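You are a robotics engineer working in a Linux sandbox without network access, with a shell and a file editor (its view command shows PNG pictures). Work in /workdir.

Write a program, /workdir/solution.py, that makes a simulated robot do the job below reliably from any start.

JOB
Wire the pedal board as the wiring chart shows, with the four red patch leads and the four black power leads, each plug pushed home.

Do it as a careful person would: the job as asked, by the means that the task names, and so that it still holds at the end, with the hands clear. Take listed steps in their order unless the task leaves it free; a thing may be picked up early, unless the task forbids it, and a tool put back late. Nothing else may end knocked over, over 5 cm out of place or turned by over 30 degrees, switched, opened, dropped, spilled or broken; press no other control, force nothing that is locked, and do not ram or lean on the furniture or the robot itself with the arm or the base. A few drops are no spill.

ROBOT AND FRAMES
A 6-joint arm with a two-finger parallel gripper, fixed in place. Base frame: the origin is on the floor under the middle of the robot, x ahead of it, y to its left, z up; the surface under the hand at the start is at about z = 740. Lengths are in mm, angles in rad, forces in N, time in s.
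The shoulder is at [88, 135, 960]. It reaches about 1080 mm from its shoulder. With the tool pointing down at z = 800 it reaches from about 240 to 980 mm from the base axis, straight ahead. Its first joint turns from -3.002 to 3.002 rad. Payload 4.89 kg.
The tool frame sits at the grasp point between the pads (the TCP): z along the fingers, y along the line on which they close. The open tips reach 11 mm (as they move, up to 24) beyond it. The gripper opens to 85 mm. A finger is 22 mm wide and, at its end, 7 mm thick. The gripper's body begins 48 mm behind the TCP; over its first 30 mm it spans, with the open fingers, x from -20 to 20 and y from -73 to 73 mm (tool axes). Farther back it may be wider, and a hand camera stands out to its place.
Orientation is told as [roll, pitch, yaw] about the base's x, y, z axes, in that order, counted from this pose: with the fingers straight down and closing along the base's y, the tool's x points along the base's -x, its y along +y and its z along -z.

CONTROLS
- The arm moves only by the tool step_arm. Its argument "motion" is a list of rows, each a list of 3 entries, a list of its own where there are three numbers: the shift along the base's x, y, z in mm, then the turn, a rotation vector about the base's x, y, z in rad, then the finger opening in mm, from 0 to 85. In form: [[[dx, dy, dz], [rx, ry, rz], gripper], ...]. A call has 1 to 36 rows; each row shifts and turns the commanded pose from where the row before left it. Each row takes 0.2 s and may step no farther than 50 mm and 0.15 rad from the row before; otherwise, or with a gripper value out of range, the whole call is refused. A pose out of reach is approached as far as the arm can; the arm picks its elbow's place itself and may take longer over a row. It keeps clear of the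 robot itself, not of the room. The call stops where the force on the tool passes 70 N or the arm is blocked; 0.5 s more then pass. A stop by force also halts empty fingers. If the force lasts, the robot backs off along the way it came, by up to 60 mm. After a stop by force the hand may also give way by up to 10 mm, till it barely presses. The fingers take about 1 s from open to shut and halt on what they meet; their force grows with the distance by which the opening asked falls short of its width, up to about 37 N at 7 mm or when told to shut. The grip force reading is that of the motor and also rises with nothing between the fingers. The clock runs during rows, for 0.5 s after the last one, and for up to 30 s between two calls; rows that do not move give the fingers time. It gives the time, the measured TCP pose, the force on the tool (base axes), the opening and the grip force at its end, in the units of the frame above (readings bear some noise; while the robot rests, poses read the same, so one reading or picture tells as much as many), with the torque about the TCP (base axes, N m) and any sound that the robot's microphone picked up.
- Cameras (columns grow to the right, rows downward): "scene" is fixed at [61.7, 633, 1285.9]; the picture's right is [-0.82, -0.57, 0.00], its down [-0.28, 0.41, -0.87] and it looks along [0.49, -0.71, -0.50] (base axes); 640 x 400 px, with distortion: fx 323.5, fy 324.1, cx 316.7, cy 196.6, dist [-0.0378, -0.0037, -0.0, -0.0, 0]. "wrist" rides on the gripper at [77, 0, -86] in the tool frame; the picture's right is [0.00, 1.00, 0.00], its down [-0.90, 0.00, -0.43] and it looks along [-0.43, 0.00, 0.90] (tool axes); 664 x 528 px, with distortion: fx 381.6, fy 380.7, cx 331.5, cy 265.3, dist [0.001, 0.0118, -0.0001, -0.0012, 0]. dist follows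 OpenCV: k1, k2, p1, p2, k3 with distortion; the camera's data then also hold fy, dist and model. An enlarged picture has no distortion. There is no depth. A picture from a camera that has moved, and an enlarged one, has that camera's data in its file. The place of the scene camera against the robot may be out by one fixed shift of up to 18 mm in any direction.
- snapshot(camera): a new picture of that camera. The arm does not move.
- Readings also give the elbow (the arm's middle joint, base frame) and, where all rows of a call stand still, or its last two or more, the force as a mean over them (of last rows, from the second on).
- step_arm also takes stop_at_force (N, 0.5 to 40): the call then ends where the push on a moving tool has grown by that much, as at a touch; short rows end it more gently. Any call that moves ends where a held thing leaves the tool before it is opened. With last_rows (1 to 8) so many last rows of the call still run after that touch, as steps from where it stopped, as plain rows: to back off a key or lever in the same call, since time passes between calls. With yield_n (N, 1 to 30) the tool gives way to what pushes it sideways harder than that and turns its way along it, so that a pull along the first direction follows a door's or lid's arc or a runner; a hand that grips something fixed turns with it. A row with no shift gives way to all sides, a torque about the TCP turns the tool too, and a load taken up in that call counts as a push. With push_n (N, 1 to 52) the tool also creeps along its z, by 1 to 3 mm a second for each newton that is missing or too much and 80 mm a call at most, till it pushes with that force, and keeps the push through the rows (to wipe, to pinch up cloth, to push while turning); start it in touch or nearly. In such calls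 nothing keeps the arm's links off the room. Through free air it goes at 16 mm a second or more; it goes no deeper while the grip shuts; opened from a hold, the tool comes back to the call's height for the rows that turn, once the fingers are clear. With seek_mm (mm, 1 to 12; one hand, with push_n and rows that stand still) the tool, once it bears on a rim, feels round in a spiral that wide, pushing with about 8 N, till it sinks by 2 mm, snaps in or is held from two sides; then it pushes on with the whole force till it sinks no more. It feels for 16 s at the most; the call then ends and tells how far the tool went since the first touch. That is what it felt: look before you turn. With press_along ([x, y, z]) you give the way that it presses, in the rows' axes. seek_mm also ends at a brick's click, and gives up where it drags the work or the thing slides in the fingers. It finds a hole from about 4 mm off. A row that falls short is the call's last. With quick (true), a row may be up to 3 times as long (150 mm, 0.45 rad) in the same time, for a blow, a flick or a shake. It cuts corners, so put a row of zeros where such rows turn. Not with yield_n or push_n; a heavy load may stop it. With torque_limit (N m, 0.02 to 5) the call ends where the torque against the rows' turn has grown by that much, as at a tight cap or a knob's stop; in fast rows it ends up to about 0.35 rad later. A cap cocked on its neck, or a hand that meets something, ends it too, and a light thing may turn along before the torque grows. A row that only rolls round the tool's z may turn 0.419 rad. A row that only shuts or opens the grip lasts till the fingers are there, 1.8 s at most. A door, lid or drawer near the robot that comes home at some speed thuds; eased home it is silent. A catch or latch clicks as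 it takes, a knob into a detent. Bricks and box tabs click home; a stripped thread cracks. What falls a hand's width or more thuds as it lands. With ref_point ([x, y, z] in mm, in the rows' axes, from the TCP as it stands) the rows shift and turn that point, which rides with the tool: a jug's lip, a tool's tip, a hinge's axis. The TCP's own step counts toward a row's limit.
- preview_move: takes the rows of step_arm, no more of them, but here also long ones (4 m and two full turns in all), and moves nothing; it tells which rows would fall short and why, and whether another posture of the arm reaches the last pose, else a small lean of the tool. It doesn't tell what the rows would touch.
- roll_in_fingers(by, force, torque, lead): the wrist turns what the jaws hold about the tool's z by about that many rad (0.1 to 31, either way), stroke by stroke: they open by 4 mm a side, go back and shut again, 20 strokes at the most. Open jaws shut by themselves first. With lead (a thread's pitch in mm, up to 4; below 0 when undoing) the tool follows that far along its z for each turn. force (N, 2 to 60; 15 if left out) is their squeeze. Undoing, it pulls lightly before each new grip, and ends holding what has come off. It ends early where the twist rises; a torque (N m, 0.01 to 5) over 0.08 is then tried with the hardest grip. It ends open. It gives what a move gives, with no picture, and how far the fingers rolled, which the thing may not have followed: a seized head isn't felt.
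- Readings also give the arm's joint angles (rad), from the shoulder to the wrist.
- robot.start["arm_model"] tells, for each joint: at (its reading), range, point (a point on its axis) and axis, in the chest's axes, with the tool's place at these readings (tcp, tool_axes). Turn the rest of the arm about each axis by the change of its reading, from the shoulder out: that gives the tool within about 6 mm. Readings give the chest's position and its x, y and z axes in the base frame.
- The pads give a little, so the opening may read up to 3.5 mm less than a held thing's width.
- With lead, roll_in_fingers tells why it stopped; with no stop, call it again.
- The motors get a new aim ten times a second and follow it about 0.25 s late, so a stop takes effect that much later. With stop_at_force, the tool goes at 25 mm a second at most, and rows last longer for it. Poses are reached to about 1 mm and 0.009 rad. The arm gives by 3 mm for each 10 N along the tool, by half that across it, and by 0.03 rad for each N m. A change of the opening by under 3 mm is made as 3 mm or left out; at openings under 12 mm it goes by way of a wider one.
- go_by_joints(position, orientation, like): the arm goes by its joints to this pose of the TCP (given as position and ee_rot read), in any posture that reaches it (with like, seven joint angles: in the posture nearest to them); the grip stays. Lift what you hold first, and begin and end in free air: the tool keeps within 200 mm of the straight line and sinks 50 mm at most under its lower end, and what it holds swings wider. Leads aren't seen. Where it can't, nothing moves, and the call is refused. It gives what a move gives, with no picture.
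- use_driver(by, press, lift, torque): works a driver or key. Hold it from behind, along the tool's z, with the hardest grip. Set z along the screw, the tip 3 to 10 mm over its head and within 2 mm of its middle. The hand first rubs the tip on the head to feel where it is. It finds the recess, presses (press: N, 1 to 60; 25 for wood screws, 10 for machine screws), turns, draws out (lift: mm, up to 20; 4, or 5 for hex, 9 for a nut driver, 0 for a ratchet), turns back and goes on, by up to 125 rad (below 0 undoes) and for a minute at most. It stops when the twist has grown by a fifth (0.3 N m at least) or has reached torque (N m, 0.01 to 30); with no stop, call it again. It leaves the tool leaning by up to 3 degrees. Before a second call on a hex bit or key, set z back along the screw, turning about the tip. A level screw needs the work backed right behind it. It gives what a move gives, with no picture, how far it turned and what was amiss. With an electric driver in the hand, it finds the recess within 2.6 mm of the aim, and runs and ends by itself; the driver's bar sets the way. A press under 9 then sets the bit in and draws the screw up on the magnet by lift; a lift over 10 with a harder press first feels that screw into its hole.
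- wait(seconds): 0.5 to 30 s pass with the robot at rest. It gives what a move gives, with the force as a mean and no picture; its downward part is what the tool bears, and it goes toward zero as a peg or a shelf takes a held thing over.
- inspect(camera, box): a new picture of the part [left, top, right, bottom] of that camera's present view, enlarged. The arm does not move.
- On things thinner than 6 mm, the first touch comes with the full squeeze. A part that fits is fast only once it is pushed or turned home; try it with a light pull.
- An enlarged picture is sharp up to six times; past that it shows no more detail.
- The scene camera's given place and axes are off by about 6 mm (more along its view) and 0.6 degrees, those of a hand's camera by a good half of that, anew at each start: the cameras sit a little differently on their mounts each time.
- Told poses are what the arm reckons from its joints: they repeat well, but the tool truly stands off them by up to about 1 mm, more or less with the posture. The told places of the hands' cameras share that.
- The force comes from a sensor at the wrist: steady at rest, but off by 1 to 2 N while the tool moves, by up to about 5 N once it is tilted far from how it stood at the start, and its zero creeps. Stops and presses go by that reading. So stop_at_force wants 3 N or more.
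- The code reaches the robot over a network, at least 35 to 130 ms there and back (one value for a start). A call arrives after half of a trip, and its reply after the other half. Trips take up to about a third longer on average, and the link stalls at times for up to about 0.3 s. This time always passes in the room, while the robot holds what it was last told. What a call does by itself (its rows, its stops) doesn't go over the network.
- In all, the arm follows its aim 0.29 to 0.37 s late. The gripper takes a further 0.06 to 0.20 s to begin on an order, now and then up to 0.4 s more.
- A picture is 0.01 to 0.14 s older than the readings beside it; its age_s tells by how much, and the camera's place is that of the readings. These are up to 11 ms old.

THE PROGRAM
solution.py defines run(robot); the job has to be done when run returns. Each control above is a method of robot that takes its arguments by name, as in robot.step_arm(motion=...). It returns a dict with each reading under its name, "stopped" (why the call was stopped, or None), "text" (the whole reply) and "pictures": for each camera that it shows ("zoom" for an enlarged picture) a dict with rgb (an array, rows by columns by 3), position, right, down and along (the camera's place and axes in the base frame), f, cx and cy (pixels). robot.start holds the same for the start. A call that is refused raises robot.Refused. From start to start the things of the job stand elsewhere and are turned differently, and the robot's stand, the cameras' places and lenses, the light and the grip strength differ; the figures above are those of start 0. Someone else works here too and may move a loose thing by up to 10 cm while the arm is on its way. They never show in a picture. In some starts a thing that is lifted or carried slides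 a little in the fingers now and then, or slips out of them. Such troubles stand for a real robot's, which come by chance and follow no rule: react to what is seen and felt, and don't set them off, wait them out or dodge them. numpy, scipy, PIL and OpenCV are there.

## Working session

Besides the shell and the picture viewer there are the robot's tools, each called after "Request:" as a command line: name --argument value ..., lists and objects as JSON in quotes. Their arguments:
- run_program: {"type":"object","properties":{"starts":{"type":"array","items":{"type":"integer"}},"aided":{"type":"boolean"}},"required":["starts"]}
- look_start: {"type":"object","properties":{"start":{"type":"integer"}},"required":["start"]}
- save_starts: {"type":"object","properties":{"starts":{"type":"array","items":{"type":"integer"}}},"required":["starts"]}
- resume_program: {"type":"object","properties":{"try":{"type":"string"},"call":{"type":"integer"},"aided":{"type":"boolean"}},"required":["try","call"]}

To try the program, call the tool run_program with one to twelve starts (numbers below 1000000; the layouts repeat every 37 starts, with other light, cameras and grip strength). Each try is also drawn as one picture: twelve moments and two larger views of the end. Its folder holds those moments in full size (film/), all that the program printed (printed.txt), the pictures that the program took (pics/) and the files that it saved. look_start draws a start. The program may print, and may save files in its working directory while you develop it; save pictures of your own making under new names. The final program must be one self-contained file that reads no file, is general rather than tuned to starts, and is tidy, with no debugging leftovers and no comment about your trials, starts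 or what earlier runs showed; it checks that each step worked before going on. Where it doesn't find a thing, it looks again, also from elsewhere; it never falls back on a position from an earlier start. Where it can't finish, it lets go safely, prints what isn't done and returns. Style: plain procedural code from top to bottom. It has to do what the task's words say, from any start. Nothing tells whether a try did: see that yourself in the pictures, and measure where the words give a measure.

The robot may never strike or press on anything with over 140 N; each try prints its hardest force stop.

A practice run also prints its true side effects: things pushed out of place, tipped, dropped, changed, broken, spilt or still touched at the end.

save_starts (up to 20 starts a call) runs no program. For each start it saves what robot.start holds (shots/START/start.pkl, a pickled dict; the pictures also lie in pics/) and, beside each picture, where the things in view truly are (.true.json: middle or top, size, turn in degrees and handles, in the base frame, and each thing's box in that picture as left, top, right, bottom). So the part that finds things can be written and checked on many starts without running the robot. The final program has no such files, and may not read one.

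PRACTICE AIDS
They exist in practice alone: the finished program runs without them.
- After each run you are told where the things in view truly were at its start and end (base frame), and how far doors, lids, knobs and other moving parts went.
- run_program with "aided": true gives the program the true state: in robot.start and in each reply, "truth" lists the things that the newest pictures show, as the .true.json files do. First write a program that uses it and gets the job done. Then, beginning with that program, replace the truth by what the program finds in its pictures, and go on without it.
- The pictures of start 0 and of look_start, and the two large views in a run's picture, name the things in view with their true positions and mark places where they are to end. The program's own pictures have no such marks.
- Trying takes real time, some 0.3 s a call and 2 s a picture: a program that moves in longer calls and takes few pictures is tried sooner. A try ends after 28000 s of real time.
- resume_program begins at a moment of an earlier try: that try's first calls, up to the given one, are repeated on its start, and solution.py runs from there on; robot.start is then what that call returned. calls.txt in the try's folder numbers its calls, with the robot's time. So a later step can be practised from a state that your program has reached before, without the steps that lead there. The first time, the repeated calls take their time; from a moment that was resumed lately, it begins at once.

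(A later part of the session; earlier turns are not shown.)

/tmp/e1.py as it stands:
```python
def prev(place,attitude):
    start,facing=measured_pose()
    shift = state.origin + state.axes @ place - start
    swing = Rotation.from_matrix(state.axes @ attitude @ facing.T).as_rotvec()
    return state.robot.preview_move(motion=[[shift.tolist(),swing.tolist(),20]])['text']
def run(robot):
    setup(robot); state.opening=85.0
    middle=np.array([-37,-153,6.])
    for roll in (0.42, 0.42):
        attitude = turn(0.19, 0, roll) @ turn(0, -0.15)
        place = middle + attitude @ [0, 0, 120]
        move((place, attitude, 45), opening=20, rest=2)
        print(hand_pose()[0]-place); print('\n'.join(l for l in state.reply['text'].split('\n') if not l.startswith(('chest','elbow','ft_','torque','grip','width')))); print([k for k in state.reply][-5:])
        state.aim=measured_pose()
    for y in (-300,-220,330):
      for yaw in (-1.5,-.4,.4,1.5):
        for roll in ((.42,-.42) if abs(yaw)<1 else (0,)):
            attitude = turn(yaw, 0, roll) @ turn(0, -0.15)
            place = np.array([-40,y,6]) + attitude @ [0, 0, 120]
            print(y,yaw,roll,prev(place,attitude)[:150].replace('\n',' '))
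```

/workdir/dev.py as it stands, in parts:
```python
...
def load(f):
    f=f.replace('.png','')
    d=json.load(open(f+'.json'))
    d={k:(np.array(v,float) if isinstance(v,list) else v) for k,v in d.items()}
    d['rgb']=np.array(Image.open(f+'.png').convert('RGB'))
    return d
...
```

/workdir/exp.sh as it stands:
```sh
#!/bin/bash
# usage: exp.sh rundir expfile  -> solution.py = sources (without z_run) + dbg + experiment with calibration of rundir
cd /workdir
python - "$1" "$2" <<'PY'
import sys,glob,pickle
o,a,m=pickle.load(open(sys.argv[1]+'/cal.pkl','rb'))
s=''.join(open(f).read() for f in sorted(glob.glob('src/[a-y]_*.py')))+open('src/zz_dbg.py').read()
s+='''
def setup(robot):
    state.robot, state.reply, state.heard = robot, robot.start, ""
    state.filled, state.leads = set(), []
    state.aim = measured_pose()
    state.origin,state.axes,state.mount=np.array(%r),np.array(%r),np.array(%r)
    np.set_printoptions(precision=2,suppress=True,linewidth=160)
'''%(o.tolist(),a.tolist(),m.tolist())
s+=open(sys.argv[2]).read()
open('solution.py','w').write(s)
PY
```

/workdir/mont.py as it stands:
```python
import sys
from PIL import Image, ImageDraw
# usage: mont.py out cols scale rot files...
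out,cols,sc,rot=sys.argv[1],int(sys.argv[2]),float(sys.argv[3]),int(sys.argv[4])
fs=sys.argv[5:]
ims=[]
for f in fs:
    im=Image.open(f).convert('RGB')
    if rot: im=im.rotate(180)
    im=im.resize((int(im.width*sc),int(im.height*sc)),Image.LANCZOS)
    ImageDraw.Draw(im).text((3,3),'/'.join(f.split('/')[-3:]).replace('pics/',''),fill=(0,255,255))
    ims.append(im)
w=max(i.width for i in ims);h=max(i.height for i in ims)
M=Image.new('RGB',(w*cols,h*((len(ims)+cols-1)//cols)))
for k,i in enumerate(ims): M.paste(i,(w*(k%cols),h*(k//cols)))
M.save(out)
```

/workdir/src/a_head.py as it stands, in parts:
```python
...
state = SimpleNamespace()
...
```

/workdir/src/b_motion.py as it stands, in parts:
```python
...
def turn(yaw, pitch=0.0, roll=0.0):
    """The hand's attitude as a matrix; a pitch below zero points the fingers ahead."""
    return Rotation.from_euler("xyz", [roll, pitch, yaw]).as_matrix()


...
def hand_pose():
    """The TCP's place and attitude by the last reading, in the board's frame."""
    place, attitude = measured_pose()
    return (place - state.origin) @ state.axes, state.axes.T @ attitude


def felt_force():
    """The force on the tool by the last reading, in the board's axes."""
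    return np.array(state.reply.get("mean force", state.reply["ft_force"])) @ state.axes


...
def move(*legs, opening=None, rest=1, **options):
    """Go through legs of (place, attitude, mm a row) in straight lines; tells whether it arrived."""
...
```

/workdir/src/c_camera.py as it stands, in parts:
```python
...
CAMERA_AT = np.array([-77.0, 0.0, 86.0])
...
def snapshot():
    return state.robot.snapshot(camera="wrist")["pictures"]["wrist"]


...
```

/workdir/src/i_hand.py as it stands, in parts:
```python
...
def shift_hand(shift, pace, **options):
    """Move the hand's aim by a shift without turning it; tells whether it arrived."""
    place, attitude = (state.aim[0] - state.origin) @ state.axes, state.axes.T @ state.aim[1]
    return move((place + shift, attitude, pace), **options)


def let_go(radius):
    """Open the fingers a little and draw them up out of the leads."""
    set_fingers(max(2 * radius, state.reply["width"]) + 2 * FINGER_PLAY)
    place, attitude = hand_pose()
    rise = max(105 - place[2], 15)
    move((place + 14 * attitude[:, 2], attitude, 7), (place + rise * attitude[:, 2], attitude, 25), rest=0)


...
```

Request:
run_program --starts '[1,2,3,4,5,7,8,9]' --aided true

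```text
start 1: the program ran to its end; ended at 699 s after 355 calls; force stops 0; side effects: none; picture: runs/015_start1/film.png
truly, at the start (base frame, mm): red patch lead middle [525.0, -763.0, 743.0]; red patch plug middle [629.0, -762.0, 747.0], turned -78.0 degrees; red patch plug middle [620.0, -721.0, 747.0], turned -78.0 degrees; black power lead middle [499.0, -590.0, 743.0]; black power plug middle [580.0, -648.0, 746.0], turned -114.0 degrees; black power plug middle [595.0, -609.0, 746.0], turned -112.0 degrees; black power lead middle [567.0, -569.0, 742.0]; black power plug middle [665.0, -586.0, 746.0], turned -87.0 degrees; black power plug middle [662.0, -544.0, 746.0], turned -87.0 degrees; red patch lead middle [552.0, -450.0, 743.0]; red patch plug middle [646.0, -492.0, 747.0], turned -102.0 degrees; red patch plug middle [655.0, -451.0, 747.0], turned -102.0 degrees; black power lead middle [572.0, -385.0, 742.0]; black power plug middle [667.0, -413.0, 746.0], turned -95.0 degrees; black power plug middle [670.0, -372.0, 746.0], turned -95.0 degrees; red patch lead middle [517.0, -293.0, 743.0]
truly, at the end (base frame, mm): red patch lead middle [614.0, -658.0, 763.0]; red patch plug middle [714.0, -682.0, 775.0], turned -91.0 degrees; red patch plug middle [715.0, -640.0, 775.0], turned -91.0 degrees; black power lead middle [621.0, -621.0, 761.0]; black power plug middle [705.0, -712.0, 775.0], turned -92.0 degrees; black power plug middle [709.0, -538.0, 775.0], turned -91.0 degrees; black power lead middle [615.0, -557.0, 758.0]; black power plug middle [707.0, -608.0, 775.0], turned -92.0 degrees; black power plug middle [710.0, -508.0, 775.0], turned -91.0 degrees; red patch lead middle [628.0, -491.0, 762.0];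 red patch plug middle [716.0, -577.0, 775.0], turned -92.0 degrees; red patch plug middle [720.0, -408.0, 775.0], turned -91.0 degrees; black power lead middle [628.0, -365.0, 762.0]; black power plug middle [711.0, -447.0, 775.0], turned -92.0 degrees; black power plug middle [715.0, -273.0, 775.0], turned -89.0 degrees; red patch lead middle [626.0, -346.0, 763.0]

start 2: the program ran to its end; ended at 816 s after 426 calls; force stops 0; side effects: none; picture: runs/015_start2/film.png
truly, at the start (base frame, mm): red patch lead middle [566.0, -719.0, 743.0]; red patch plug middle [669.0, -732.0, 747.0], turned -86.0 degrees; red patch plug middle [666.0, -691.0, 747.0], turned -86.0 degrees; black power lead middle [524.0, -631.0, 742.0]; black power plug middle [619.0, -657.0, 746.0], turned -93.0 degrees; black power plug middle [621.0, -615.0, 746.0], turned -93.0 degrees; black power lead middle [593.0, -587.0, 742.0]; black power plug middle [691.0, -611.0, 746.0], turned -85.0 degrees; black power plug middle [687.0, -569.0, 746.0], turned -85.0 degrees; red patch lead middle [544.0, -453.0, 743.0]; red patch plug middle [639.0, -495.0, 747.0], turned -102.0 degrees; red patch plug middle [648.0, -454.0, 747.0], turned -102.0 degrees; black power lead middle [565.0, -389.0, 742.0]; black power plug middle [662.0, -410.0, 746.0], turned -90.0 degrees; black power plug middle [662.0, -368.0, 746.0], turned -90.0 degrees; red patch lead middle [522.0, -319.0, 743.0]
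truly, at the end (base frame, mm): red patch lead middle [652.0, -627.0, 771.0]; red patch plug middle [731.0, -676.0, 775.0], turned -90.0 degrees; red patch plug middle [731.0, -634.0, 775.0], turned -90.0 degrees; black power lead middle [633.0, -568.0, 759.0]; black power plug middle [722.0, -604.0, 775.0], turned -90.0 degrees; black power plug middle [722.0, -503.0, 775.0], turned -89.0 degrees; black power lead middle [639.0, -607.0, 759.0]; black power plug middle [723.0, -707.0, 775.0], turned -91.0 degrees; black power plug middle [722.0, -533.0, 775.0], turned -89.0 degrees; red patch lead middle [640.0, -488.0, 762.0]; red patch plug middle [730.0, -572.0, 775.0], turned -90.0 degrees; red patch plug middle [729.0, -403.0, 775.0], turned -89.0 degrees; black power lead middle [635.0, -356.0, 760.0]; black power plug middle [721.0, -442.0, 775.0], turned -91.0 degrees; black power plug middle [720.0, -268.0, 775.0], turned -89.0 degrees; red patch lead middle [629.0, -320.0, 761.0]

start 3: the program ran to its end; ended at 718 s after 352 calls; force stops 0; side effects: none; picture: runs/015_start3/film.png
truly, at the start (base frame, mm): red patch lead middle [459.0, -781.0, 743.0]; red patch plug middle [557.0, -747.0, 747.0], turned -59.0 degrees; red patch plug middle [535.0, -711.0, 747.0], turned -59.0 degrees; black power lead middle [462.0, -611.0, 743.0]; black power plug middle [565.0, -594.0, 746.0], turned -90.0 degrees; black power lead middle [521.0, -606.0, 742.0]; black power plug middle [620.0, -623.0, 746.0], turned -88.0 degrees; black power plug middle [616.0, -581.0, 746.0], turned -89.0 degrees; red patch lead middle [467.0, -464.0, 743.0]; red patch plug middle [566.0, -495.0, 747.0], turned -96.0 degrees; red patch plug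 middle [570.0, -454.0, 747.0], turned -96.0 degrees; black power lead middle [508.0, -390.0, 742.0]; black power plug middle [606.0, -408.0, 746.0], turned -89.0 degrees; black power plug middle [605.0, -366.0, 746.0], turned -89.0 degrees; red patch lead middle [455.0, -315.0, 743.0]; red patch plug middle [556.0, -337.0, 747.0], turned -91.0 degrees
truly, at the end (base frame, mm): red patch lead middle [594.0, -649.0, 764.0]; red patch plug middle [696.0, -666.0, 775.0], turned -87.0 degrees; red patch plug middle [695.0, -624.0, 775.0], turned -88.0 degrees; black power lead middle [600.0, -613.0, 762.0]; black power plug middle [689.0, -697.0, 775.0], turned -88.0 degrees; black power plug middle [682.0, -523.0, 775.0], turned -87.0 degrees; black power lead middle [590.0, -548.0, 758.0]; black power plug middle [685.0, -593.0, 775.0], turned -88.0 degrees; black power plug middle [681.0, -493.0, 775.0], turned -87.0 degrees; red patch lead middle [598.0, -481.0, 762.0]; red patch plug middle [691.0, -562.0, 775.0], turned -88.0 degrees; red patch plug middle [685.0, -393.0, 775.0], turned -87.0 degrees; black power lead middle [590.0, -355.0, 761.0]; black power plug middle [678.0, -432.0, 775.0], turned -88.0 degrees; black power plug middle [671.0, -258.0, 775.0], turned -87.0 degrees; red patch lead middle [589.0, -340.0, 764.0]

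start 4: the program ran to its end; ended at 751 s after 386 calls; force stops 0; side effects: none; picture: runs/015_start4/film.png
truly, at the start (base frame, mm): red patch lead middle [481.0, -790.0, 743.0]; red patch plug middle [581.0, -762.0, 747.0], turned -63.0 degrees; red patch plug middle [562.0, -725.0, 747.0], turned -63.0 degrees; black power lead middle [423.0, -575.0, 742.0]; black power plug middle [519.0, -600.0, 746.0], turned -92.0 degrees; black power plug middle [521.0, -558.0, 746.0], turned -92.0 degrees; black power lead middle [562.0, -625.0, 742.0]; black power plug middle [661.0, -627.0, 746.0], turned -79.0 degrees; black power plug middle [653.0, -586.0, 746.0], turned -79.0 degrees; red patch lead middle [504.0, -471.0, 743.0]; red patch plug middle [605.0, -490.0, 747.0], turned -89.0 degrees; red patch plug middle [605.0, -449.0, 747.0], turned -89.0 degrees; black power lead middle [533.0, -331.0, 742.0]; black power plug middle [623.0, -373.0, 746.0], turned -102.0 degrees; black power plug middle [632.0, -332.0, 746.0], turned -102.0 degrees; red patch lead middle [453.0, -309.0, 745.0]
truly, at the end (base frame, mm): red patch lead middle [598.0, -641.0, 764.0]; red patch plug middle [699.0, -662.0, 775.0], turned -90.0 degrees; red patch plug middle [698.0, -620.0, 775.0], turned -90.0 degrees; black power lead middle [596.0, -536.0, 761.0]; black power plug middle [690.0, -589.0, 775.0], turned -90.0 degrees; black power plug middle [689.0, -488.0, 775.0], turned -90.0 degrees; black power lead middle [605.0, -605.0, 758.0]; black power plug middle [690.0, -693.0, 775.0], turned -90.0 degrees; black power plug middle [690.0, -518.0, 775.0], turned -89.0 degrees; red patch lead middle [607.0, -474.0, 763.0]; red patch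 plug middle [698.0, -558.0, 775.0], turned -90.0 degrees; red patch plug middle [697.0, -388.0, 775.0], turned -89.0 degrees; black power lead middle [596.0, -405.0, 757.0]; black power plug middle [689.0, -458.0, 775.0], turned -90.0 degrees; black power plug middle [689.0, -357.0, 775.0], turned -89.0 degrees; red patch lead middle [596.0, -305.0, 764.0]

start 5: the program ran to its end; ended at 966 s after 499 calls; force stops 0; side effects: none; picture: runs/015_start5/film.png
truly, at the start (base frame, mm): red patch lead middle [499.0, -690.0, 743.0]; red patch plug middle [603.0, -695.0, 747.0], turned -81.0 degrees; red patch plug middle [596.0, -653.0, 747.0], turned -81.0 degrees; black power lead middle [440.0, -571.0, 742.0]; black power plug middle [534.0, -599.0, 746.0], turned -95.0 degrees; black power plug middle [538.0, -558.0, 746.0], turned -95.0 degrees; black power lead middle [519.0, -528.0, 742.0]; black power plug middle [616.0, -552.0, 746.0], turned -89.0 degrees; black power plug middle [615.0, -510.0, 746.0], turned -89.0 degrees; red patch lead middle [487.0, -407.0, 743.0]; red patch plug middle [586.0, -436.0, 747.0], turned -94.0 degrees; red patch plug middle [590.0, -394.0, 747.0], turned -94.0 degrees; black power lead middle [502.0, -350.0, 742.0]; black power plug middle [601.0, -359.0, 746.0], turned -83.0 degrees; black power plug middle [596.0, -318.0, 746.0], turned -83.0 degrees; red patch lead middle [467.0, -246.0, 744.0]
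truly, at the end (base frame, mm): red patch lead middle [553.0, -623.0, 755.0]; red patch plug middle [664.0, -634.0, 775.0], turned -89.0 degrees; red patch plug middle [637.0, -564.0, 747.0], turned -74.0 degrees; black power lead middle [541.0, -552.0, 754.0]; black power plug middle [584.0, -673.0, 746.0], turned -138.0 degrees; black power plug middle [654.0, -490.0, 775.0], turned -89.0 degrees; black power lead middle [568.0, -505.0, 754.0]; black power plug middle [655.0, -561.0, 775.0], turned -89.0 degrees; black power plug middle [655.0, -460.0, 775.0], turned -89.0 degrees; red patch lead middle [573.0, -446.0, 761.0]; red patch plug middle [664.0, -530.0, 775.0], turned -90.0 degrees; red patch plug middle [662.0, -360.0, 775.0], turned -89.0 degrees; black power lead middle [561.0, -379.0, 758.0]; black power plug middle [655.0, -430.0, 775.0], turned -90.0 degrees; black power plug middle [654.0, -329.0, 775.0], turned -89.0 degrees; red patch lead middle [552.0, -271.0, 756.0]

start 7: the program ran to its end; ended at 643 s after 339 calls; force stops 0; side effects: none; picture: runs/015_start7/film.png
truly, at the start (base frame, mm): red patch lead middle [454.0, -697.0, 743.0]; red patch plug middle [550.0, -737.0, 747.0], turned -101.0 degrees; red patch plug middle [558.0, -695.0, 747.0], turned -101.0 degrees; black power lead middle [448.0, -598.0, 742.0]; black power plug middle [541.0, -632.0, 746.0], turned -98.0 degrees; black power plug middle [547.0, -590.0, 746.0], turned -98.0 degrees; black power lead middle [531.0, -569.0, 742.0]; black power plug middle [625.0, -607.0, 746.0], turned -79.0 degrees; black power plug middle [617.0, -566.0, 746.0], turned -79.0 degrees; red patch lead middle [475.0, -500.0, 743.0]; red patch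 plug middle [579.0, -495.0, 747.0], turned -75.0 degrees; red patch plug middle [568.0, -455.0, 747.0], turned -75.0 degrees; black power lead middle [488.0, -404.0, 742.0]; black power plug middle [587.0, -404.0, 746.0], turned -78.0 degrees; black power plug middle [578.0, -363.0, 746.0], turned -78.0 degrees; red patch lead middle [490.0, -306.0, 743.0]
truly, at the end (base frame, mm): red patch lead middle [560.0, -647.0, 764.0]; red patch plug middle [661.0, -671.0, 775.0], turned -91.0 degrees; red patch plug middle [662.0, -629.0, 775.0], turned -91.0 degrees; black power lead middle [564.0, -557.0, 761.0]; black power plug middle [654.0, -598.0, 775.0], turned -91.0 degrees; black power plug middle [657.0, -497.0, 775.0], turned -90.0 degrees; black power lead middle [577.0, -593.0, 762.0]; black power plug middle [652.0, -702.0, 775.0], turned -92.0 degrees; black power plug middle [656.0, -527.0, 775.0], turned -91.0 degrees; red patch lead middle [575.0, -479.0, 762.0]; red patch plug middle [663.0, -567.0, 775.0], turned -92.0 degrees; red patch plug middle [668.0, -397.0, 775.0], turned -91.0 degrees; black power lead middle [566.0, -412.0, 758.0]; black power plug middle [658.0, -467.0, 775.0], turned -92.0 degrees; black power plug middle [660.0, -366.0, 775.0], turned -91.0 degrees; red patch lead middle [569.0, -311.0, 764.0]

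start 8: the program ran to its end; ended at 755 s after 371 calls; force stops 0; side effects: none; picture: runs/015_start8/film.png
truly, at the start (base frame, mm): red patch lead middle [514.0, -811.0, 743.0]; red patch plug middle [614.0, -782.0, 747.0], turned -60.0 degrees; red patch plug middle [593.0, -745.0, 747.0], turned -60.0 degrees; black power lead middle [539.0, -668.0, 742.0]; black power plug middle [637.0, -678.0, 746.0], turned -84.0 degrees; black power plug middle [633.0, -636.0, 746.0], turned -84.0 degrees; black power lead middle [530.0, -531.0, 742.0]; black power plug middle [622.0, -567.0, 746.0], turned -102.0 degrees; black power plug middle [629.0, -527.0, 746.0], turned -99.0 degrees; red patch lead middle [481.0, -472.0, 743.0]; red patch plug middle [583.0, -492.0, 747.0], turned -91.0 degrees; red patch plug middle [582.0, -450.0, 747.0], turned -89.0 degrees; black power lead middle [527.0, -389.0, 742.0]; black power plug middle [624.0, -409.0, 746.0], turned -90.0 degrees; black power plug middle [624.0, -367.0, 746.0], turned -90.0 degrees; red patch lead middle [516.0, -312.0, 743.0]
truly, at the end (base frame, mm): red patch lead middle [510.0, -619.0, 775.0]; red patch plug middle [605.0, -665.0, 775.0], turned -98.0 degrees; red patch plug middle [611.0, -624.0, 775.0], turned -97.0 degrees; black power lead middle [520.0, -563.0, 752.0]; black power plug middle [579.0, -671.0, 746.0], turned -130.0 degrees; black power plug middle [619.0, -492.0, 775.0], turned -96.0 degrees; black power lead middle [520.0, -591.0, 759.0]; black power plug middle [593.0, -694.0, 775.0], turned -99.0 degrees; black power plug middle [616.0, -522.0, 775.0], turned -97.0 degrees; red patch lead middle [540.0, -467.0, 761.0]; red patch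 plug middle [619.0, -562.0, 775.0], turned -98.0 degrees; red patch plug middle [640.0, -394.0, 775.0], turned -97.0 degrees; black power lead middle [537.0, -399.0, 758.0]; black power plug middle [623.0, -462.0, 775.0], turned -98.0 degrees; black power plug middle [636.0, -362.0, 775.0], turned -97.0 degrees; red patch lead middle [551.0, -298.0, 764.0]

start 9: the program ran to its end; ended at 756 s after 387 calls; force stops 0; side effects: none; picture: runs/015_start9/film.png
truly, at the start (base frame, mm): red patch lead middle [520.0, -760.0, 743.0]; red patch plug middle [623.0, -759.0, 747.0], turned -77.0 degrees; red patch plug middle [614.0, -718.0, 747.0], turned -78.0 degrees; black power lead middle [561.0, -638.0, 742.0]; black power plug middle [659.0, -652.0, 746.0], turned -86.0 degrees; black power plug middle [656.0, -610.0, 746.0], turned -86.0 degrees; black power lead middle [510.0, -560.0, 742.0]; black power plug middle [609.0, -571.0, 746.0], turned -84.0 degrees; black power plug middle [604.0, -529.0, 746.0], turned -84.0 degrees; red patch lead middle [542.0, -456.0, 743.0]; red patch plug middle [642.0, -482.0, 747.0], turned -93.0 degrees; red patch plug middle [644.0, -440.0, 747.0], turned -93.0 degrees; black power lead middle [562.0, -387.0, 742.0]; black power plug middle [661.0, -400.0, 746.0], turned -85.0 degrees; black power plug middle [657.0, -359.0, 746.0], turned -85.0 degrees; red patch lead middle [518.0, -296.0, 743.0]
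truly, at the end (base frame, mm): red patch lead middle [625.0, -679.0, 764.0]; red patch plug middle [726.0, -699.0, 775.0], turned -89.0 degrees; red patch plug middle [726.0, -657.0, 775.0], turned -89.0 degrees; black power lead middle [626.0, -592.0, 758.0]; black power plug middle [717.0, -626.0, 775.0], turned -89.0 degrees; black power plug middle [715.0, -526.0, 775.0], turned -88.0 degrees; black power lead middle [633.0, -633.0, 760.0]; black power plug middle [718.0, -730.0, 775.0], turned -91.0 degrees; black power plug middle [716.0, -555.0, 775.0], turned -89.0 degrees; red patch lead middle [633.0, -511.0, 763.0]; red patch plug middle [724.0, -595.0, 775.0], turned -90.0 degrees; red patch plug middle [722.0, -425.0, 775.0], turned -88.0 degrees; black power lead middle [620.0, -449.0, 759.0]; black power plug middle [715.0, -495.0, 775.0], turned -89.0 degrees; black power plug middle [713.0, -394.0, 775.0], turned -89.0 degrees; red patch lead middle [619.0, -344.0, 764.0]
```

```bash
cd /workdir && cat > summ.py <<'EOF'
import sys,glob,pickle,numpy as np,os
from types import SimpleNamespace
# one line per run: for each job  survey#:socket + flags
for d in sorted(sum([glob.glob('runs/%s*'%a) for a in sys.argv[1:]],[]),key=lambda d:(d[:8],int(d.split('start')[1]))):
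    if not os.path.exists(d+'/log.pkl'): print(d,'no log');continue
    log=pickle.load(open(d+'/log.pkl','rb'));o='';n=0
    for e in log:
        k=e[1]
        if k=='SURVEY':
            n=e[2]
            if e[3]!=8:o+=' [%d:%dleads]'%(n,e[3])
        elif k=='JOB': a,b=e[3].split();o+=' %d:%s%s'%(n,a[:2].title(),b[0])
        elif k=='close' and e[4]<.45:o+='/fit%.2f'%e[4]
        elif k=='aside':o+='/ASIDE'+('c' if e[4]<2.6 else '')
        elif k=='down':
            if np.any(e[3]):o+='/sw'
            if e[4][2]>2.2:o+='/blk%.0f'%e[4][2]
        elif k=='grip' and not(11<e[2]<12 or 13.3<e[2]<14.3):o+='/w%.1f'%e[2]
        elif k=='carried' and (not e[3] or e[4]<2):o+='/CARRY%s'%('drop' if e[4]<9 else 'stop')
        elif k=='rim':o+='/rim'
        elif k=='seek':o+='/seek'+('' if 'snap' in e[4] else '%.0f'%e[2][0])
        elif k=='push':o+='+' if 'snap' in e[6] else '-'
        elif k=='END':o+=' END%d'%e[2]
        elif k=='NOTE':o+='/'+str(e[2])
    p=open(d+'/printed.txt').read().strip()[-200:]
    print(d[5:],o,('| '+p) if p else '')
EOF
python summ.py 015
```

```text
015_start1  0:Ph9/rim/seek 1:Su2/rim/seek 2:Su4/rim/seek 3:De9/rim/seek 4:PhO/sw---++ 5:ChI---+ 6:Su1/sw/rim/seek 7:Dr9/rim/seek 8:DeI---+ 9:ChO/sw--+ 10:PhI----+ 11:DrO----+ 12:Su3/rim/seek 13:Ch9/sw/rim/seek 14:DeO----- 15:AmI+ END16 
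015_start2  0:Su4/rim/seek 1:De9/w11.0/rim/seek 2:Su1+ 3:Dr9/rim/seek 4:DeI/sw+ 5:ChO+ 6:PhO---++ 7:ChI+ 8:Su3/rim/seek 9:Ch9/rim/seek 10:DeO+ 11:AmI+ 12:Su2+ 13:Ph9/sw/rim/seek 14:DrO+ 15:PhI/ASIDEc/w7.2 16:PhI/ASIDEc/w4.2 17:PhI/ASIDEc/w4.6 18:PhI/ASIDEc/w4.6 19:PhI/ASIDEc/w4.6 20:PhI/ASIDEc/w4.6 21:PhI/ASIDE/CARRYstop 22:PhI---+ END16 
015_start3  0:ChO+ 1:DeI--+ 2:Ph9/rim/seek 3:Su2/rim/seek 4:De9/rim/seek 5:Su4/rim/seek 6:PhO--+ 7:ChI+ 8:Dr9/rim/seek 9:Su1/ASIDE 10:Su1+ 11:PhI+ 12:DrO+ 13:Su3/rim/seek 14:Ch9/rim/seek 15:DeO--+ 16:AmI/rim/seek-1----+ END16 
015_start4  0:Ch9/rim/seek 1:Su3/rim/seek 2:DeI-+ [3:7leads] 3:ChO+++++ 4:Su1+ 5:Dr9+ 6:PhO+ 7:ChI/sw+ 8:Su2/ASIDEc/w7.5 9:Su2/ASIDE 10:Su2/rim/seek 11:Ph9/rim/seek 12:PhI-+ 13:DrO+ 14:Su4/sw 15:Su4/ASIDE 16:Su4/rim/seek 17:De9/rim/seek 18:DeO+ 19:AmI+ END16 
015_start5  0:Ph9+ 1:Su2/rim/seek 2:Ch9+ 3:Su3+ 4:DeI+ 5:ChO/ASIDEc/w4.4 6:ChO/ASIDEc/w4.4 7:ChO/ASIDEc/w4.4 8:ChO/ASIDEc/w4.4 9:PhO/sw+ 10:ChI/sw+ 11:Su1/sw+ 12:Dr9+ 13:DrO+ 14:PhI/ASIDEc/w4.4 15:PhI/ASIDEc/w4.4 16:PhI/ASIDEc/w4.4 17:PhI/ASIDEc/w4.4 18:Su4+ 19:De9/rim/seek 20:DeO+ 21:AmI+ 22:ChO/ASIDEc/w4.0 23:ChO/ASIDEc/w4.0 24:PhI/ASIDEc/w4.4 25:ChO/ASIDEc/w4.0 26:ChO/ASIDEc/w4.0 27:PhI/ASIDEc/w4.4 28:PhI/sw 29:ChO/ASIDEc/w4.0 END14 
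015_start7  0:Ch9/rim/seek 1:Su3/rim/seek 2:DeI++++ 3:ChO--+ 4:Su1+ 5:Dr9/rim/seek 6:ChI/sw+ 7:PhO+ 8:Su2/sw/rim/seek 9:Ph9/rim/seek 10:PhI+ 11:DrO+ 12:Su4/rim/seek 13:De9/rim/seek 14:DeO--+ 15:AmI---+ END16 
015_start8  0:Su1/rim/seek 1:Dr9/rim/seek 2:Ch9/rim/seek 3:Su3/rim/seek 4:PhO/sw+ 5:ChI/sw---+ 6:DeI+ 7:ChO---++ 8:Su4/rim/seek 9:De9/rim/seek 10:Su2/rim/seek [11:7leads] 11:PhI--+ [12:7leads] 12:DrO+ 13:Ph9/ASIDEc/w2.4 [14:6leads] 14:DeO/fit0.30 [15:5leads] 15:DeO/fit0.33 [16:7leads] 16:DeO/CARRYstop [17:6leads] 17:DeO/CARRYstop [18:7leads] 18:AmI/rim/seek-34 [19:5leads] 19:DeO/fit0.24 [20:5leads] 20:AmI/fit0.36 [21:5leads] END13 
015_start9  0:Su1/rim/seek 1:Dr9/ASIDEc/w2.9 2:Dr9/ASIDEc/w6.7 3:Dr9/ASIDEc/w2.9 4:Dr9/sw/rim/seek 5:Ph9/rim/seek 6:Su2/rim/seek 7:ChI+ 8:PhO/sw+ 9:Su3+ 10:Ch9+ 11:ChO/ASIDE/w6.0 12:ChO-++ 13:DeI+ 14:PhI+ 15:DrO-+ 16:Su4/rim/seek 17:De9/rim/seek 18:DeO---+ 19:AmI+ END16 
```

```bash
cd /workdir && python mont.py /tmp/m.png 2 0.85 0 runs/015_start8/s{11,13,14,16}.jpg runs/015_start5/s{05,08,14,28}.jpg runs/015_start2/s{15,21}.jpg
```

```text
(no output)
```

View /tmp/m.png

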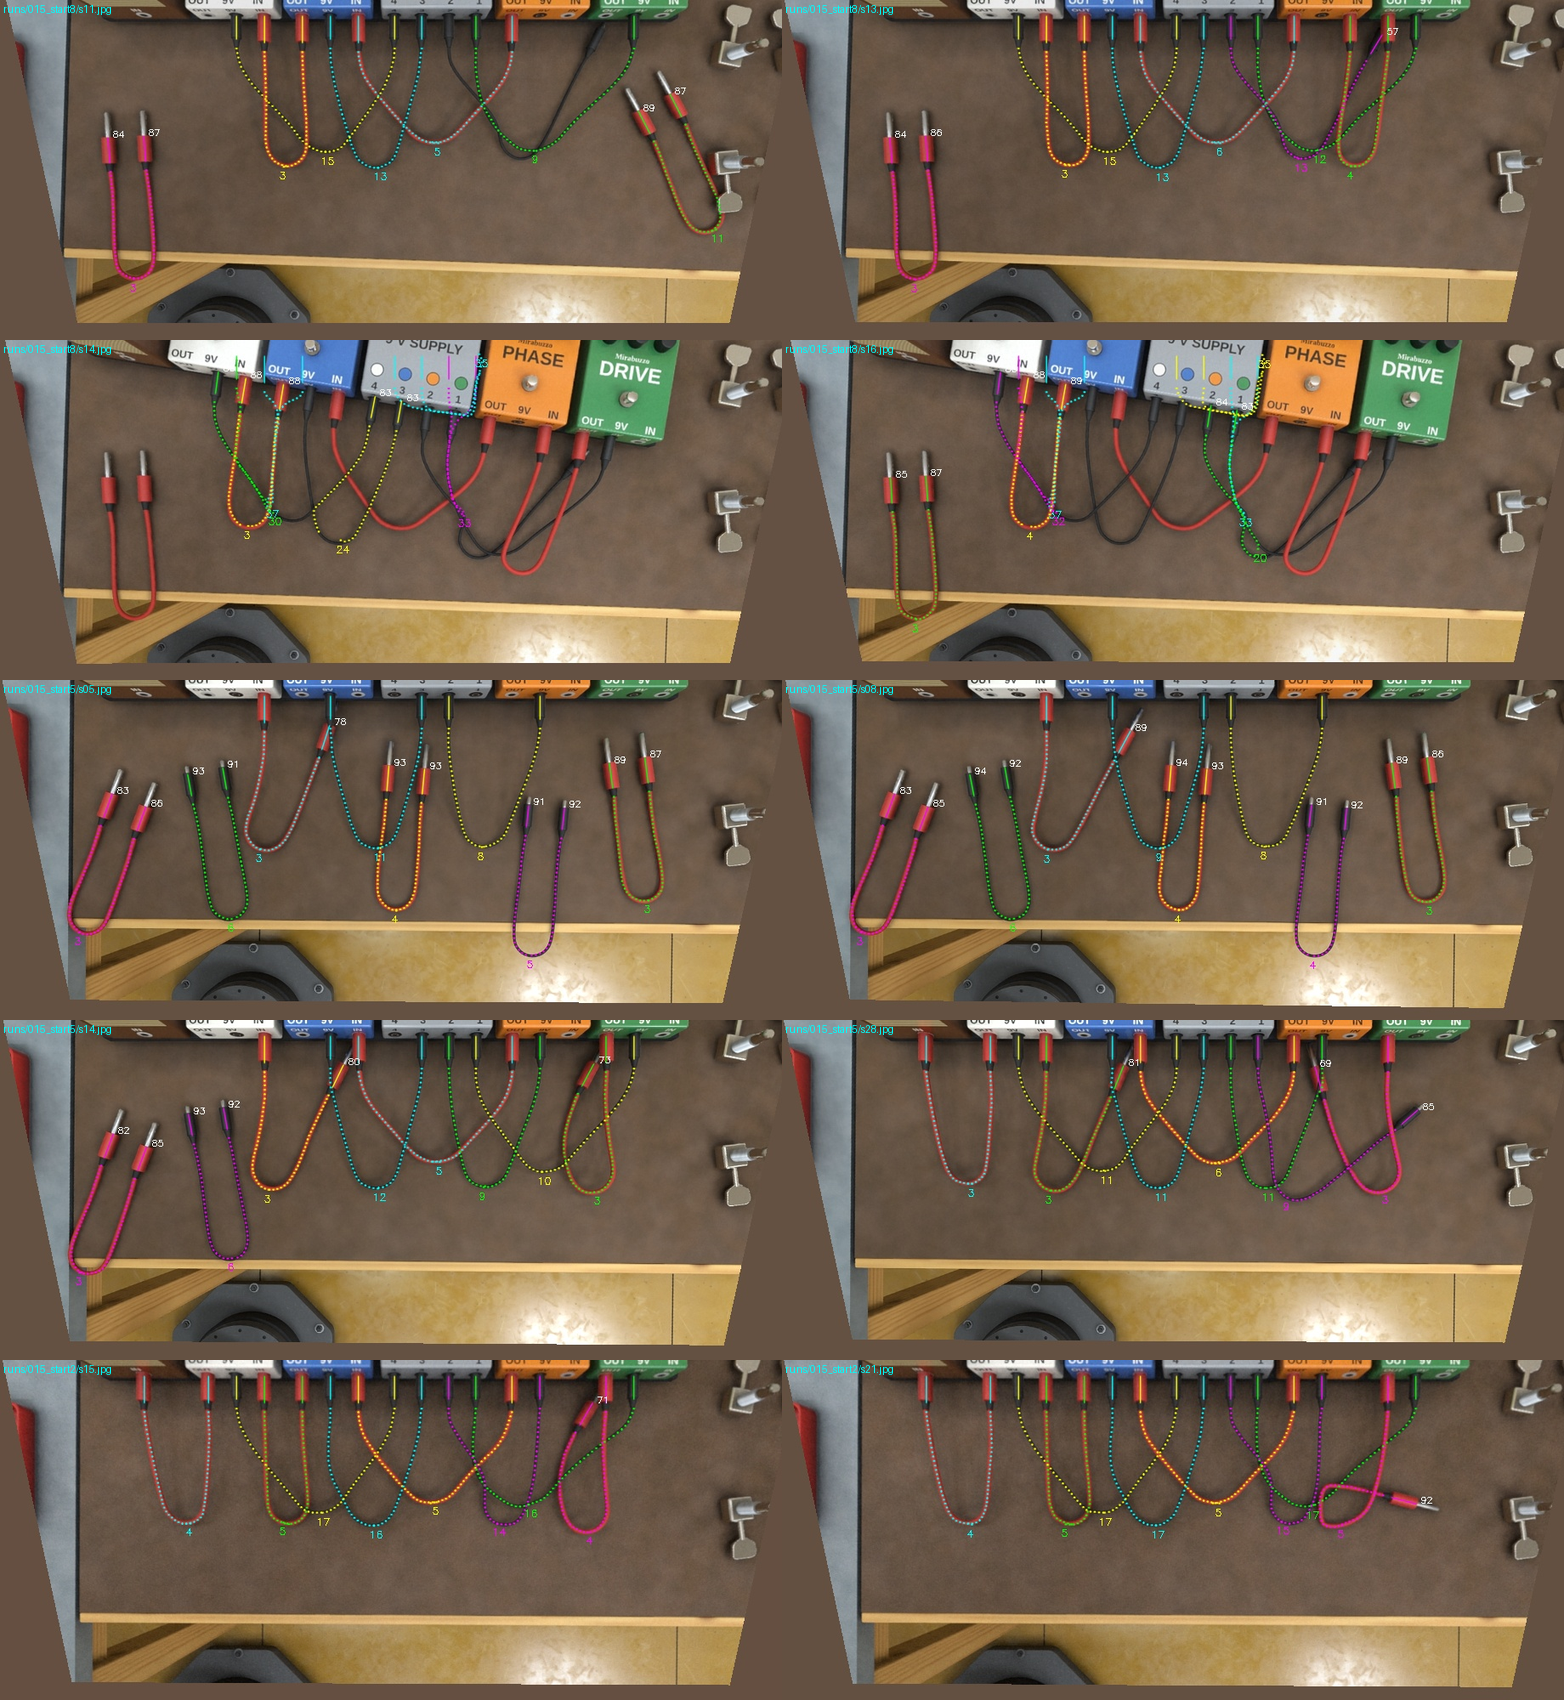

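```bash
cd /workdir && grep -A9 "SURVEY 13" runs/015_start8/log.txt | cut -c1-200; awk '$2>540 && $2<590' runs/015_start8/calls.txt | tr '\n' ';'; echo; grep -A12 "SURVEY 2[67] " runs/015_start5/log.txt | cut -c1-200 | head -20;  grep -A12 "SURVEY 28 " runs/015_start5/log.txt | cut -c1-200 | head -7; grep -A7 "SURVEY 5 " runs/015_start5/log.txt | cut -c1-200
```

```text
  564 p80 SURVEY 13 8 (6 3 4 3 13 15 12 13) .
  564 p80 JOB <black [ -11.8 -196.2    5.8] y-0.54 p0.00 > PHASE 9V
  571 p82 close <black [ -11.8 -196.2    5.8] y-0.54 p0.00 > <black [  -6.2 -196.7    5.1] y-0.46 p-0.05 > 0.49
  571 p82 crowded inf
  571 p82 aside <black [  -6.2 -196.7    5.1] y-0.46 p-0.05 > [ -64.91 -165.36    5.36] 1.75 0.00 <black [-106.2 -124.7    5.8] y-0.46 p0.00 >
  578 p82 down 0.00 [0. 0. 0.] [-0.1  -0.35  0.52] [-0.13 -0.8   1.6 ] False
  580 p82 grip 2.40 40.70 [-0.08 -0.41  1.35]
  590 p84 SURVEY 14 6 (37 3 30 33 35 24) .
  590 p84 JOB <red [-23.3 175.4   7. ] y-0.16 p0.00 > DELAY OUT
  599 p86 close <red [-23.3 175.4   7. ] y-0.16 p0.00 > <red [-18.9 170.8  23.3] y-0.33 p0.38 > 0.30
269 540.7 s step_arm;270 540.8 s inspect;271 547.0 s step_arm;272 547.1 s inspect;273 549.0 s step_arm;274 551.2 s step_arm;275 556.0 s step_arm;276 557.4 s step_arm;277 559.0 s step_arm;278 560.8 s step_arm;279 563.7 s step_arm;280 563.9 s inspect;281 564.0 s inspect;282 568.5 s step_arm;283 568.7 s inspect;284 571.0 s step_arm;285 571.2 s inspect;286 573.2 s step_arm;287 577.6 s step_arm;288 579.6 s step_arm;289 584.2 s step_arm;290 585.8 s step_arm;291 587.8 s step_arm;
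  869 p134 SURVEY 26 8 (3 6 2 3 12 11 9 8) .
  869 p134 JOB <red [-25.  120.5   7. ] y-0.29 p0.00 > CHORUS OUT
  876 p136 close <red [-25.  120.5   7. ] y-0.29 p0.00 > <red [-25.5 119.2   6.5] y-0.32 p-0.01 > 0.64
  876 p136 crowded 4.25
  876 p136 aside <red [-25.5 119.2   6.5] y-0.32 p-0.01 > [-90.29 140.94   6.45] 2.50 0.00 <red [-55.5 149.2   7. ] y-0.32 p0.00 >
  882 p136 down 0.00 [0. 0. 0.] [0.46 0.15 0.22] [ 0.89 -0.71  0.6 ] False
  884 p136 grip 4.00 30.70 [ 0.79 -0.65  0.57]
  893 p138 SURVEY 27 8 (3 6 2 3 10 11 9 8) .
  893 p138 JOB <red [ -26.3 -107.9    7. ] y0.36 p0.00 > PHASE IN
  900 p140 close <red [ -26.3 -107.9    7. ] y0.36 p0.00 > <red [ -25.4 -107.7    5.8] y0.35 p-0.03 > 0.60
  900 p140 crowded 11.32
  900 p140 aside <red [ -25.4 -107.7    5.8] y0.35 p-0.03 > [-108.16 -138.89    5.58] 2.50 0.00 <red [ -45.4 -143.6    7. ] y0.35 p0.00 >
  907 p140 down 0.00 [0. 0. 0.] [0.18 0.05 0.42] [ 0.49 -0.91  0.9 ] False
  908 p140 grip 4.40 30.30 [ 0.5  -0.68  1.11]
  918 p142 SURVEY 28 8 (3 6 3 3 11 11 11 9) .
  918 p142 JOB <red [ -26.3 -117.1    7. ] y0.27 p0.00 > PHASE IN
  925 p144 close <red [ -26.3 -117.1    7. ] y0.27 p0.00 > <red [ -26.4 -117.2    5.6] y0.26 p-0.04 > 0.62
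  925 p144 crowded 4.76
  932 p144 down 0.00 [-27.05  -7.24  -0.  ] [0.07 0.24 0.87] [ 0.49 -1.01  0.8 ] False
  941 p146 SURVEY 29 8 (3 6 3 3 11 11 12 9) .
  918 p142 SURVEY 28 8 (3 6 3 3 11 11 11 9) .
  918 p142 JOB <red [ -26.3 -117.1    7. ] y0.27 p0.00 > PHASE IN
  925 p144 close <red [ -26.3 -117.1    7. ] y0.27 p0.00 > <red [ -26.4 -117.2    5.6] y0.26 p-0.04 > 0.62
  925 p144 crowded 4.76
  932 p144 down 0.00 [-27.05  -7.24  -0.  ] [0.07 0.24 0.87] [ 0.49 -1.01  0.8 ] False
  941 p146 SURVEY 29 8 (3 6 3 3 11 11 12 9) .
  941 p146 JOB <red [-24.6 107.2   7. ] y-0.38 p0.00 > CHORUS OUT
  210 p32 SURVEY 5 8 (3 4 3 3 11 8 6 5) .
  210 p32 JOB <red [-24.4 121.4   7. ] y-0.31 p0.00 > CHORUS OUT
  218 p34 close <red [-24.4 121.4   7. ] y-0.31 p0.00 > <red [-24.7 120.4   6. ] y-0.33 p-0.02 > 0.64
  218 p34 crowded 2.04
  218 p34 aside <red [-24.7 120.4   6. ] y-0.33 p-0.02 > [-80.12 140.64   6.75] 2.50 0.00 <red [-54.7 144.4   7. ] y-0.33 p0.00 >
  224 p34 down 0.00 [0. 0. 0.] [ 0.57 -0.35 -0.18] [ 0.59 -0.51  0.5 ] False
  226 p34 grip 4.40 31.00 [ 0.59 -0.3   0.57]
  235 p36 SURVEY 6 8 (3 4 3 3 11 8 6 4) .
```

```bash
cd /workdir && cat > /tmp/scene.py <<'EOF'
def scene_at(point,w=150):
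    if not hasattr(state,'sc'): state.sc=state.robot.snapshot(camera='scene')['pictures']['scene']
    c=state.sc
    d=state.origin+state.axes@point-np.array(c['position'])
    u=c['cx']+c['f']*(d@c['right'])/(d@c['along']);v=c['cy']+c['f']*(d@c['down'])/(d@c['along'])
    u=np.clip(u,w/2,640-w/2);v=np.clip(v,w*.31,400-w*.31)
    state.robot.inspect(camera='scene',box=[int(u-w/2),int(v-w*.31),int(u+w/2),int(v+w*.31)])
EOF
cat /tmp/scene.py - > /tmp/e1.py <<'EOF'
def run(robot):
    setup(robot); state.opening=0.0
    c=np.array([-40,-170,20.])
    scene_at(c,110)
    print(hand_pose()[0])
    for k in range(2):
        shift_hand([-50,36,2],10,stop_at_force=4)
        print(hand_pose()[0],felt_force(),state.reply['stopped'],state.reply['width']); scene_at(c,110)
    let_go(1.75); scene_at(c,110)
EOF
./exp.sh runs/015_start8 /tmp/e1.py; python - <<'EOF'
import pickle
from types import SimpleNamespace
log=pickle.load(open('/workdir/runs/015_start5/log.pkl','rb'))
for e in log:
    if e[1]=='SURVEY' and e[2]>11: print(e[2],[(p.place[:2].round()) for l in e[-1].leads for p in l.plugs if not p.socket and p.kind=='black' and p.place[1]<0])
EOF
```

```text
12 [array([-114., -175.])]
13 []
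14 []
15 []
16 []
17 []
18 []
19 []
20 []
21 []
22 []
23 []
24 []
25 [array([ -73., -227.])]
26 [array([ -73., -227.])]
27 [array([ -73., -227.])]
28 [array([ -76., -238.])]
29 [array([ -77., -238.])]
30 [array([ -76., -238.])]
```

Request:
resume_program --try "015_start8" --call 288 --aided true

```text
start 8: the program ran to its end; ended at 590 s after 9 calls; force stops 0; side effects: pb lead patch0 is still touched; pb lead feed0 is still touched; pb lead feed1 is still touched; picture: runs/016_start8/film.png
truly, at the start (base frame, mm): red patch lead middle [514.0, -811.0, 743.0]; red patch plug middle [614.0, -782.0, 747.0], turned -60.0 degrees; red patch plug middle [593.0, -745.0, 747.0], turned -60.0 degrees; black power lead middle [539.0, -668.0, 742.0]; black power plug middle [637.0, -678.0, 746.0], turned -84.0 degrees; black power plug middle [633.0, -636.0, 746.0], turned -84.0 degrees; black power lead middle [530.0, -531.0, 742.0]; black power plug middle [622.0, -567.0, 746.0], turned -102.0 degrees; black power plug middle [629.0, -527.0, 746.0], turned -99.0 degrees; red patch lead middle [481.0, -472.0, 743.0]; red patch plug middle [583.0, -492.0, 747.0], turned -91.0 degrees; red patch plug middle [582.0, -450.0, 747.0], turned -89.0 degrees; black power lead middle [527.0, -389.0, 742.0]; black power plug middle [624.0, -409.0, 746.0], turned -90.0 degrees; black power plug middle [624.0, -367.0, 746.0], turned -90.0 degrees; red patch lead middle [516.0, -312.0, 743.0]
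truly, at the end (base frame, mm): red patch lead middle [594.0, -640.0, 806.0]; red patch plug middle [685.0, -686.0, 775.0], turned -90.0 degrees; black power lead middle [568.0, -573.0, 791.0]; black power plug middle [602.0, -640.0, 795.0], turned -100.0 degrees; black power plug middle [673.0, -514.0, 775.0], turned -88.0 degrees; black power lead middle [593.0, -627.0, 796.0]; black power plug middle [673.0, -544.0, 775.0], turned -86.0 degrees; red patch lead middle [591.0, -503.0, 779.0]; red patch plug middle [683.0, -583.0, 775.0], turned -89.0 degrees; red patch plug middle [679.0, -413.0, 775.0], turned -88.0 degrees; black power lead middle [576.0, -434.0, 771.0]; black power plug middle [672.0, -483.0, 775.0], turned -89.0 degrees; black power plug middle [670.0, -382.0, 775.0], turned -89.0 degrees; red patch lead middle [576.0, -332.0, 765.0]; red patch plug middle [678.0, -351.0, 775.0], turned -89.0 degrees; red patch plug middle [677.0, -309.0, 775.0], turned -89.0 degrees
[ -65.12 -166.1    24.92]
[-115.06 -129.69   26.82] [ 0.3  -0.01  0.5 ] None 2.4
[-136.49 -113.52   27.82] [ 2.14 -1.78  0.4 ] stopped in row 5: the force on the tool changed by as much as was asked; the commanded pose now lies on the row's line, as far along as the tool got 2.4
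```

```bash
cd /workdir && python mont.py /tmp/m.png 3 0.8 0 $(ls runs/016_start8/pics/*zoom.png | tail -4) runs/015_start8/film/$(ls runs/015_start8/film | sed -n 9p) runs/015_start8/film/$(ls runs/015_start8/film | sed -n 10p); ls runs/015_start8/film; grep -A8 "SURVEY 24 " runs/015_start5/log.txt | cut -c1-200
```

```text
00_0s.png
01_32s.png
02_76s.png
03_105s.png
04_132s.png
05_169s.png
06_237s.png
07_295s.png
08_369s.png
09_465s.png
10_641s.png
11_755s.png
  820 p126 SURVEY 24 8 (3 6 2 5 11 11 24 9) .
  820 p126 JOB <red [-26.7 -99.8   7. ] y0.36 p0.00 > PHASE IN
  827 p128 close <red [-26.7 -99.8   7. ] y0.36 p0.00 > <red [-26.4 -98.9   4.9] y0.37 p-0.09 > 0.59
  827 p128 crowded 11.60
  827 p128 aside <red [-26.4 -98.9   4.9] y0.37 p-0.09 > [-103.97 -129.21    5.82] 2.50 0.00 <red [ -56.3 -140.9    7. ] y0.37 p0.00 >
  834 p128 down 0.00 [0. 0. 0.] [0.6  0.13 0.02] [ 0.59 -1.11  0.4 ] False
  835 p128 grip 4.40 31.20 [ 0.68 -0.8   0.43]
  845 p130 SURVEY 25 8 (3 5 2 3 11 11 9 8) .
  845 p130 JOB <red [-24.3 108.7   7. ] y-0.40 p0.00 > CHORUS OUT
```

View /tmp/m.png

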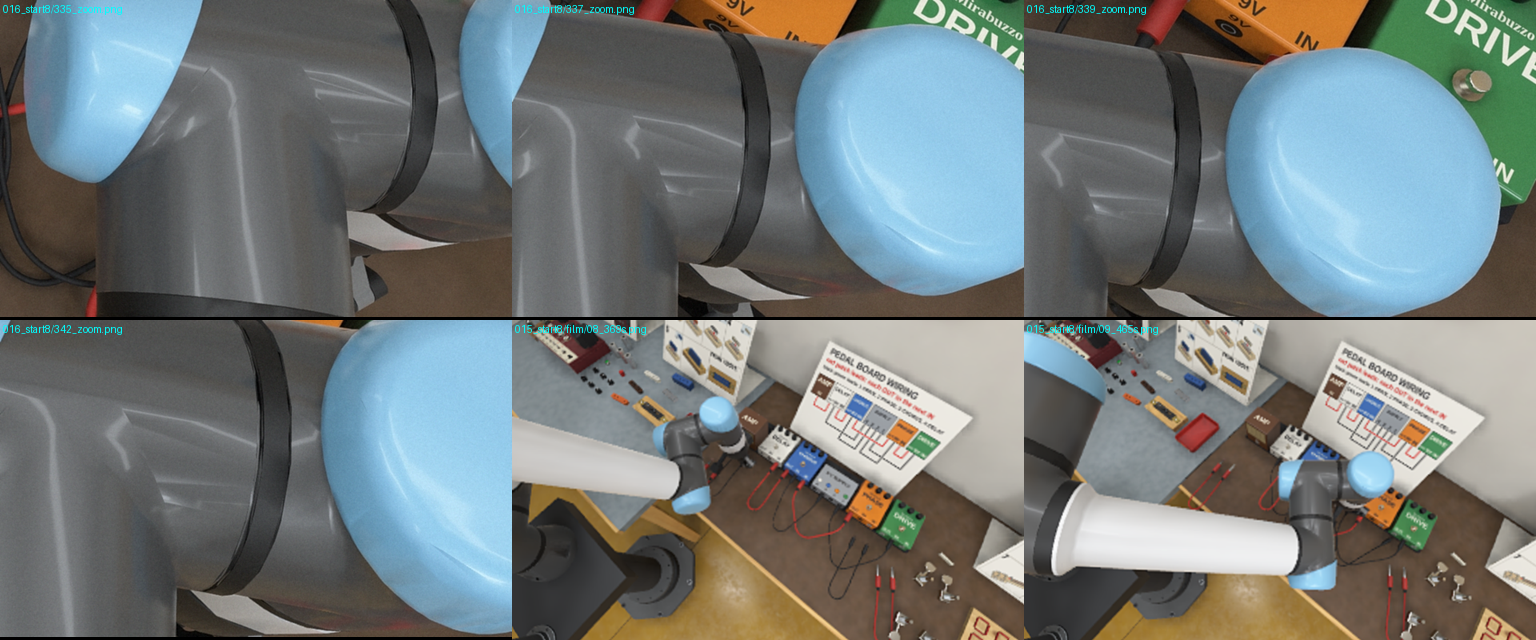

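```bash
cd /workdir && cat /tmp/scene.py - > /tmp/e1.py <<'EOF'
def run(robot):
    setup(robot); state.opening=8.5
    print(hand_pose()[0],felt_force(),state.reply['width'])
    snapshot()
    attitude = turn(0, 0.2)
    move((np.array([-170, 40, 510]) - attitude @ CAMERA_AT, attitude, 45),opening=85,stop_at_force=4)
    print(hand_pose()[0],felt_force(),state.reply['width'],state.reply['stopped'])
    snapshot()
EOF
./exp.sh runs/015_start8 /tmp/e1.py
```

```text
(no output)
```

Request:
resume_program --try "015_start8" --call 291 --aided true

```text
start 8: the program ran to its end; ended at 590 s after 3 calls; force stops 0; side effects: pb lead patch0 is still touched; picture: runs/017_start8/film.png
truly, at the start (base frame, mm): red patch lead middle [514.0, -811.0, 743.0]; red patch plug middle [614.0, -782.0, 747.0], turned -60.0 degrees; red patch plug middle [593.0, -745.0, 747.0], turned -60.0 degrees; black power lead middle [539.0, -668.0, 742.0]; black power plug middle [637.0, -678.0, 746.0], turned -84.0 degrees; black power plug middle [633.0, -636.0, 746.0], turned -84.0 degrees; black power lead middle [530.0, -531.0, 742.0]; black power plug middle [622.0, -567.0, 746.0], turned -102.0 degrees; black power plug middle [629.0, -527.0, 746.0], turned -99.0 degrees; red patch lead middle [481.0, -472.0, 743.0]; red patch plug middle [583.0, -492.0, 747.0], turned -91.0 degrees; red patch plug middle [582.0, -450.0, 747.0], turned -89.0 degrees; black power lead middle [527.0, -389.0, 742.0]; black power plug middle [624.0, -409.0, 746.0], turned -90.0 degrees; black power plug middle [624.0, -367.0, 746.0], turned -90.0 degrees; red patch lead middle [516.0, -312.0, 743.0]
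truly, at the end (base frame, mm): red patch lead middle [589.0, -620.0, 808.0]; red patch plug middle [662.0, -682.0, 775.0], turned -92.0 degrees; red patch plug middle [663.0, -640.0, 775.0], turned -92.0 degrees; black power lead middle [573.0, -592.0, 752.0]; black power plug middle [650.0, -696.0, 746.0], turned -129.0 degrees; black power plug middle [657.0, -508.0, 775.0], turned -90.0 degrees; black power lead middle [569.0, -618.0, 759.0]; black power plug middle [653.0, -712.0, 775.0], turned -94.0 degrees; black power plug middle [657.0, -538.0, 775.0], turned -91.0 degrees; red patch lead middle [576.0, -492.0, 761.0]; red patch plug middle [668.0, -408.0, 775.0], turned -91.0 degrees; black power lead middle [566.0, -425.0, 758.0]; black power plug middle [658.0, -478.0, 775.0], turned -92.0 degrees; black power plug middle [660.0, -377.0, 775.0], turned -91.0 degrees; red patch lead middle [569.0, -323.0, 764.0]; red patch plug middle [669.0, -346.0, 775.0], turned -91.0 degrees
[-133.04 -114.94  102.62] [11.82 -8.03 -8.2 ] 8.8
[-134.51 -111.19  111.22] [ 1.38 -3.35 -3.2 ] 86.0 stopped in row 1: the force on the tool changed by as much as was asked; the commanded pose now lies on the row's line, as far along as the tool got
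```

```bash
cd /workdir && python mont.py /tmp/m.png 2 1 1 $(ls runs/017_start8/pics/*wrist.png | tail -2)
```

```text
(no output)
```

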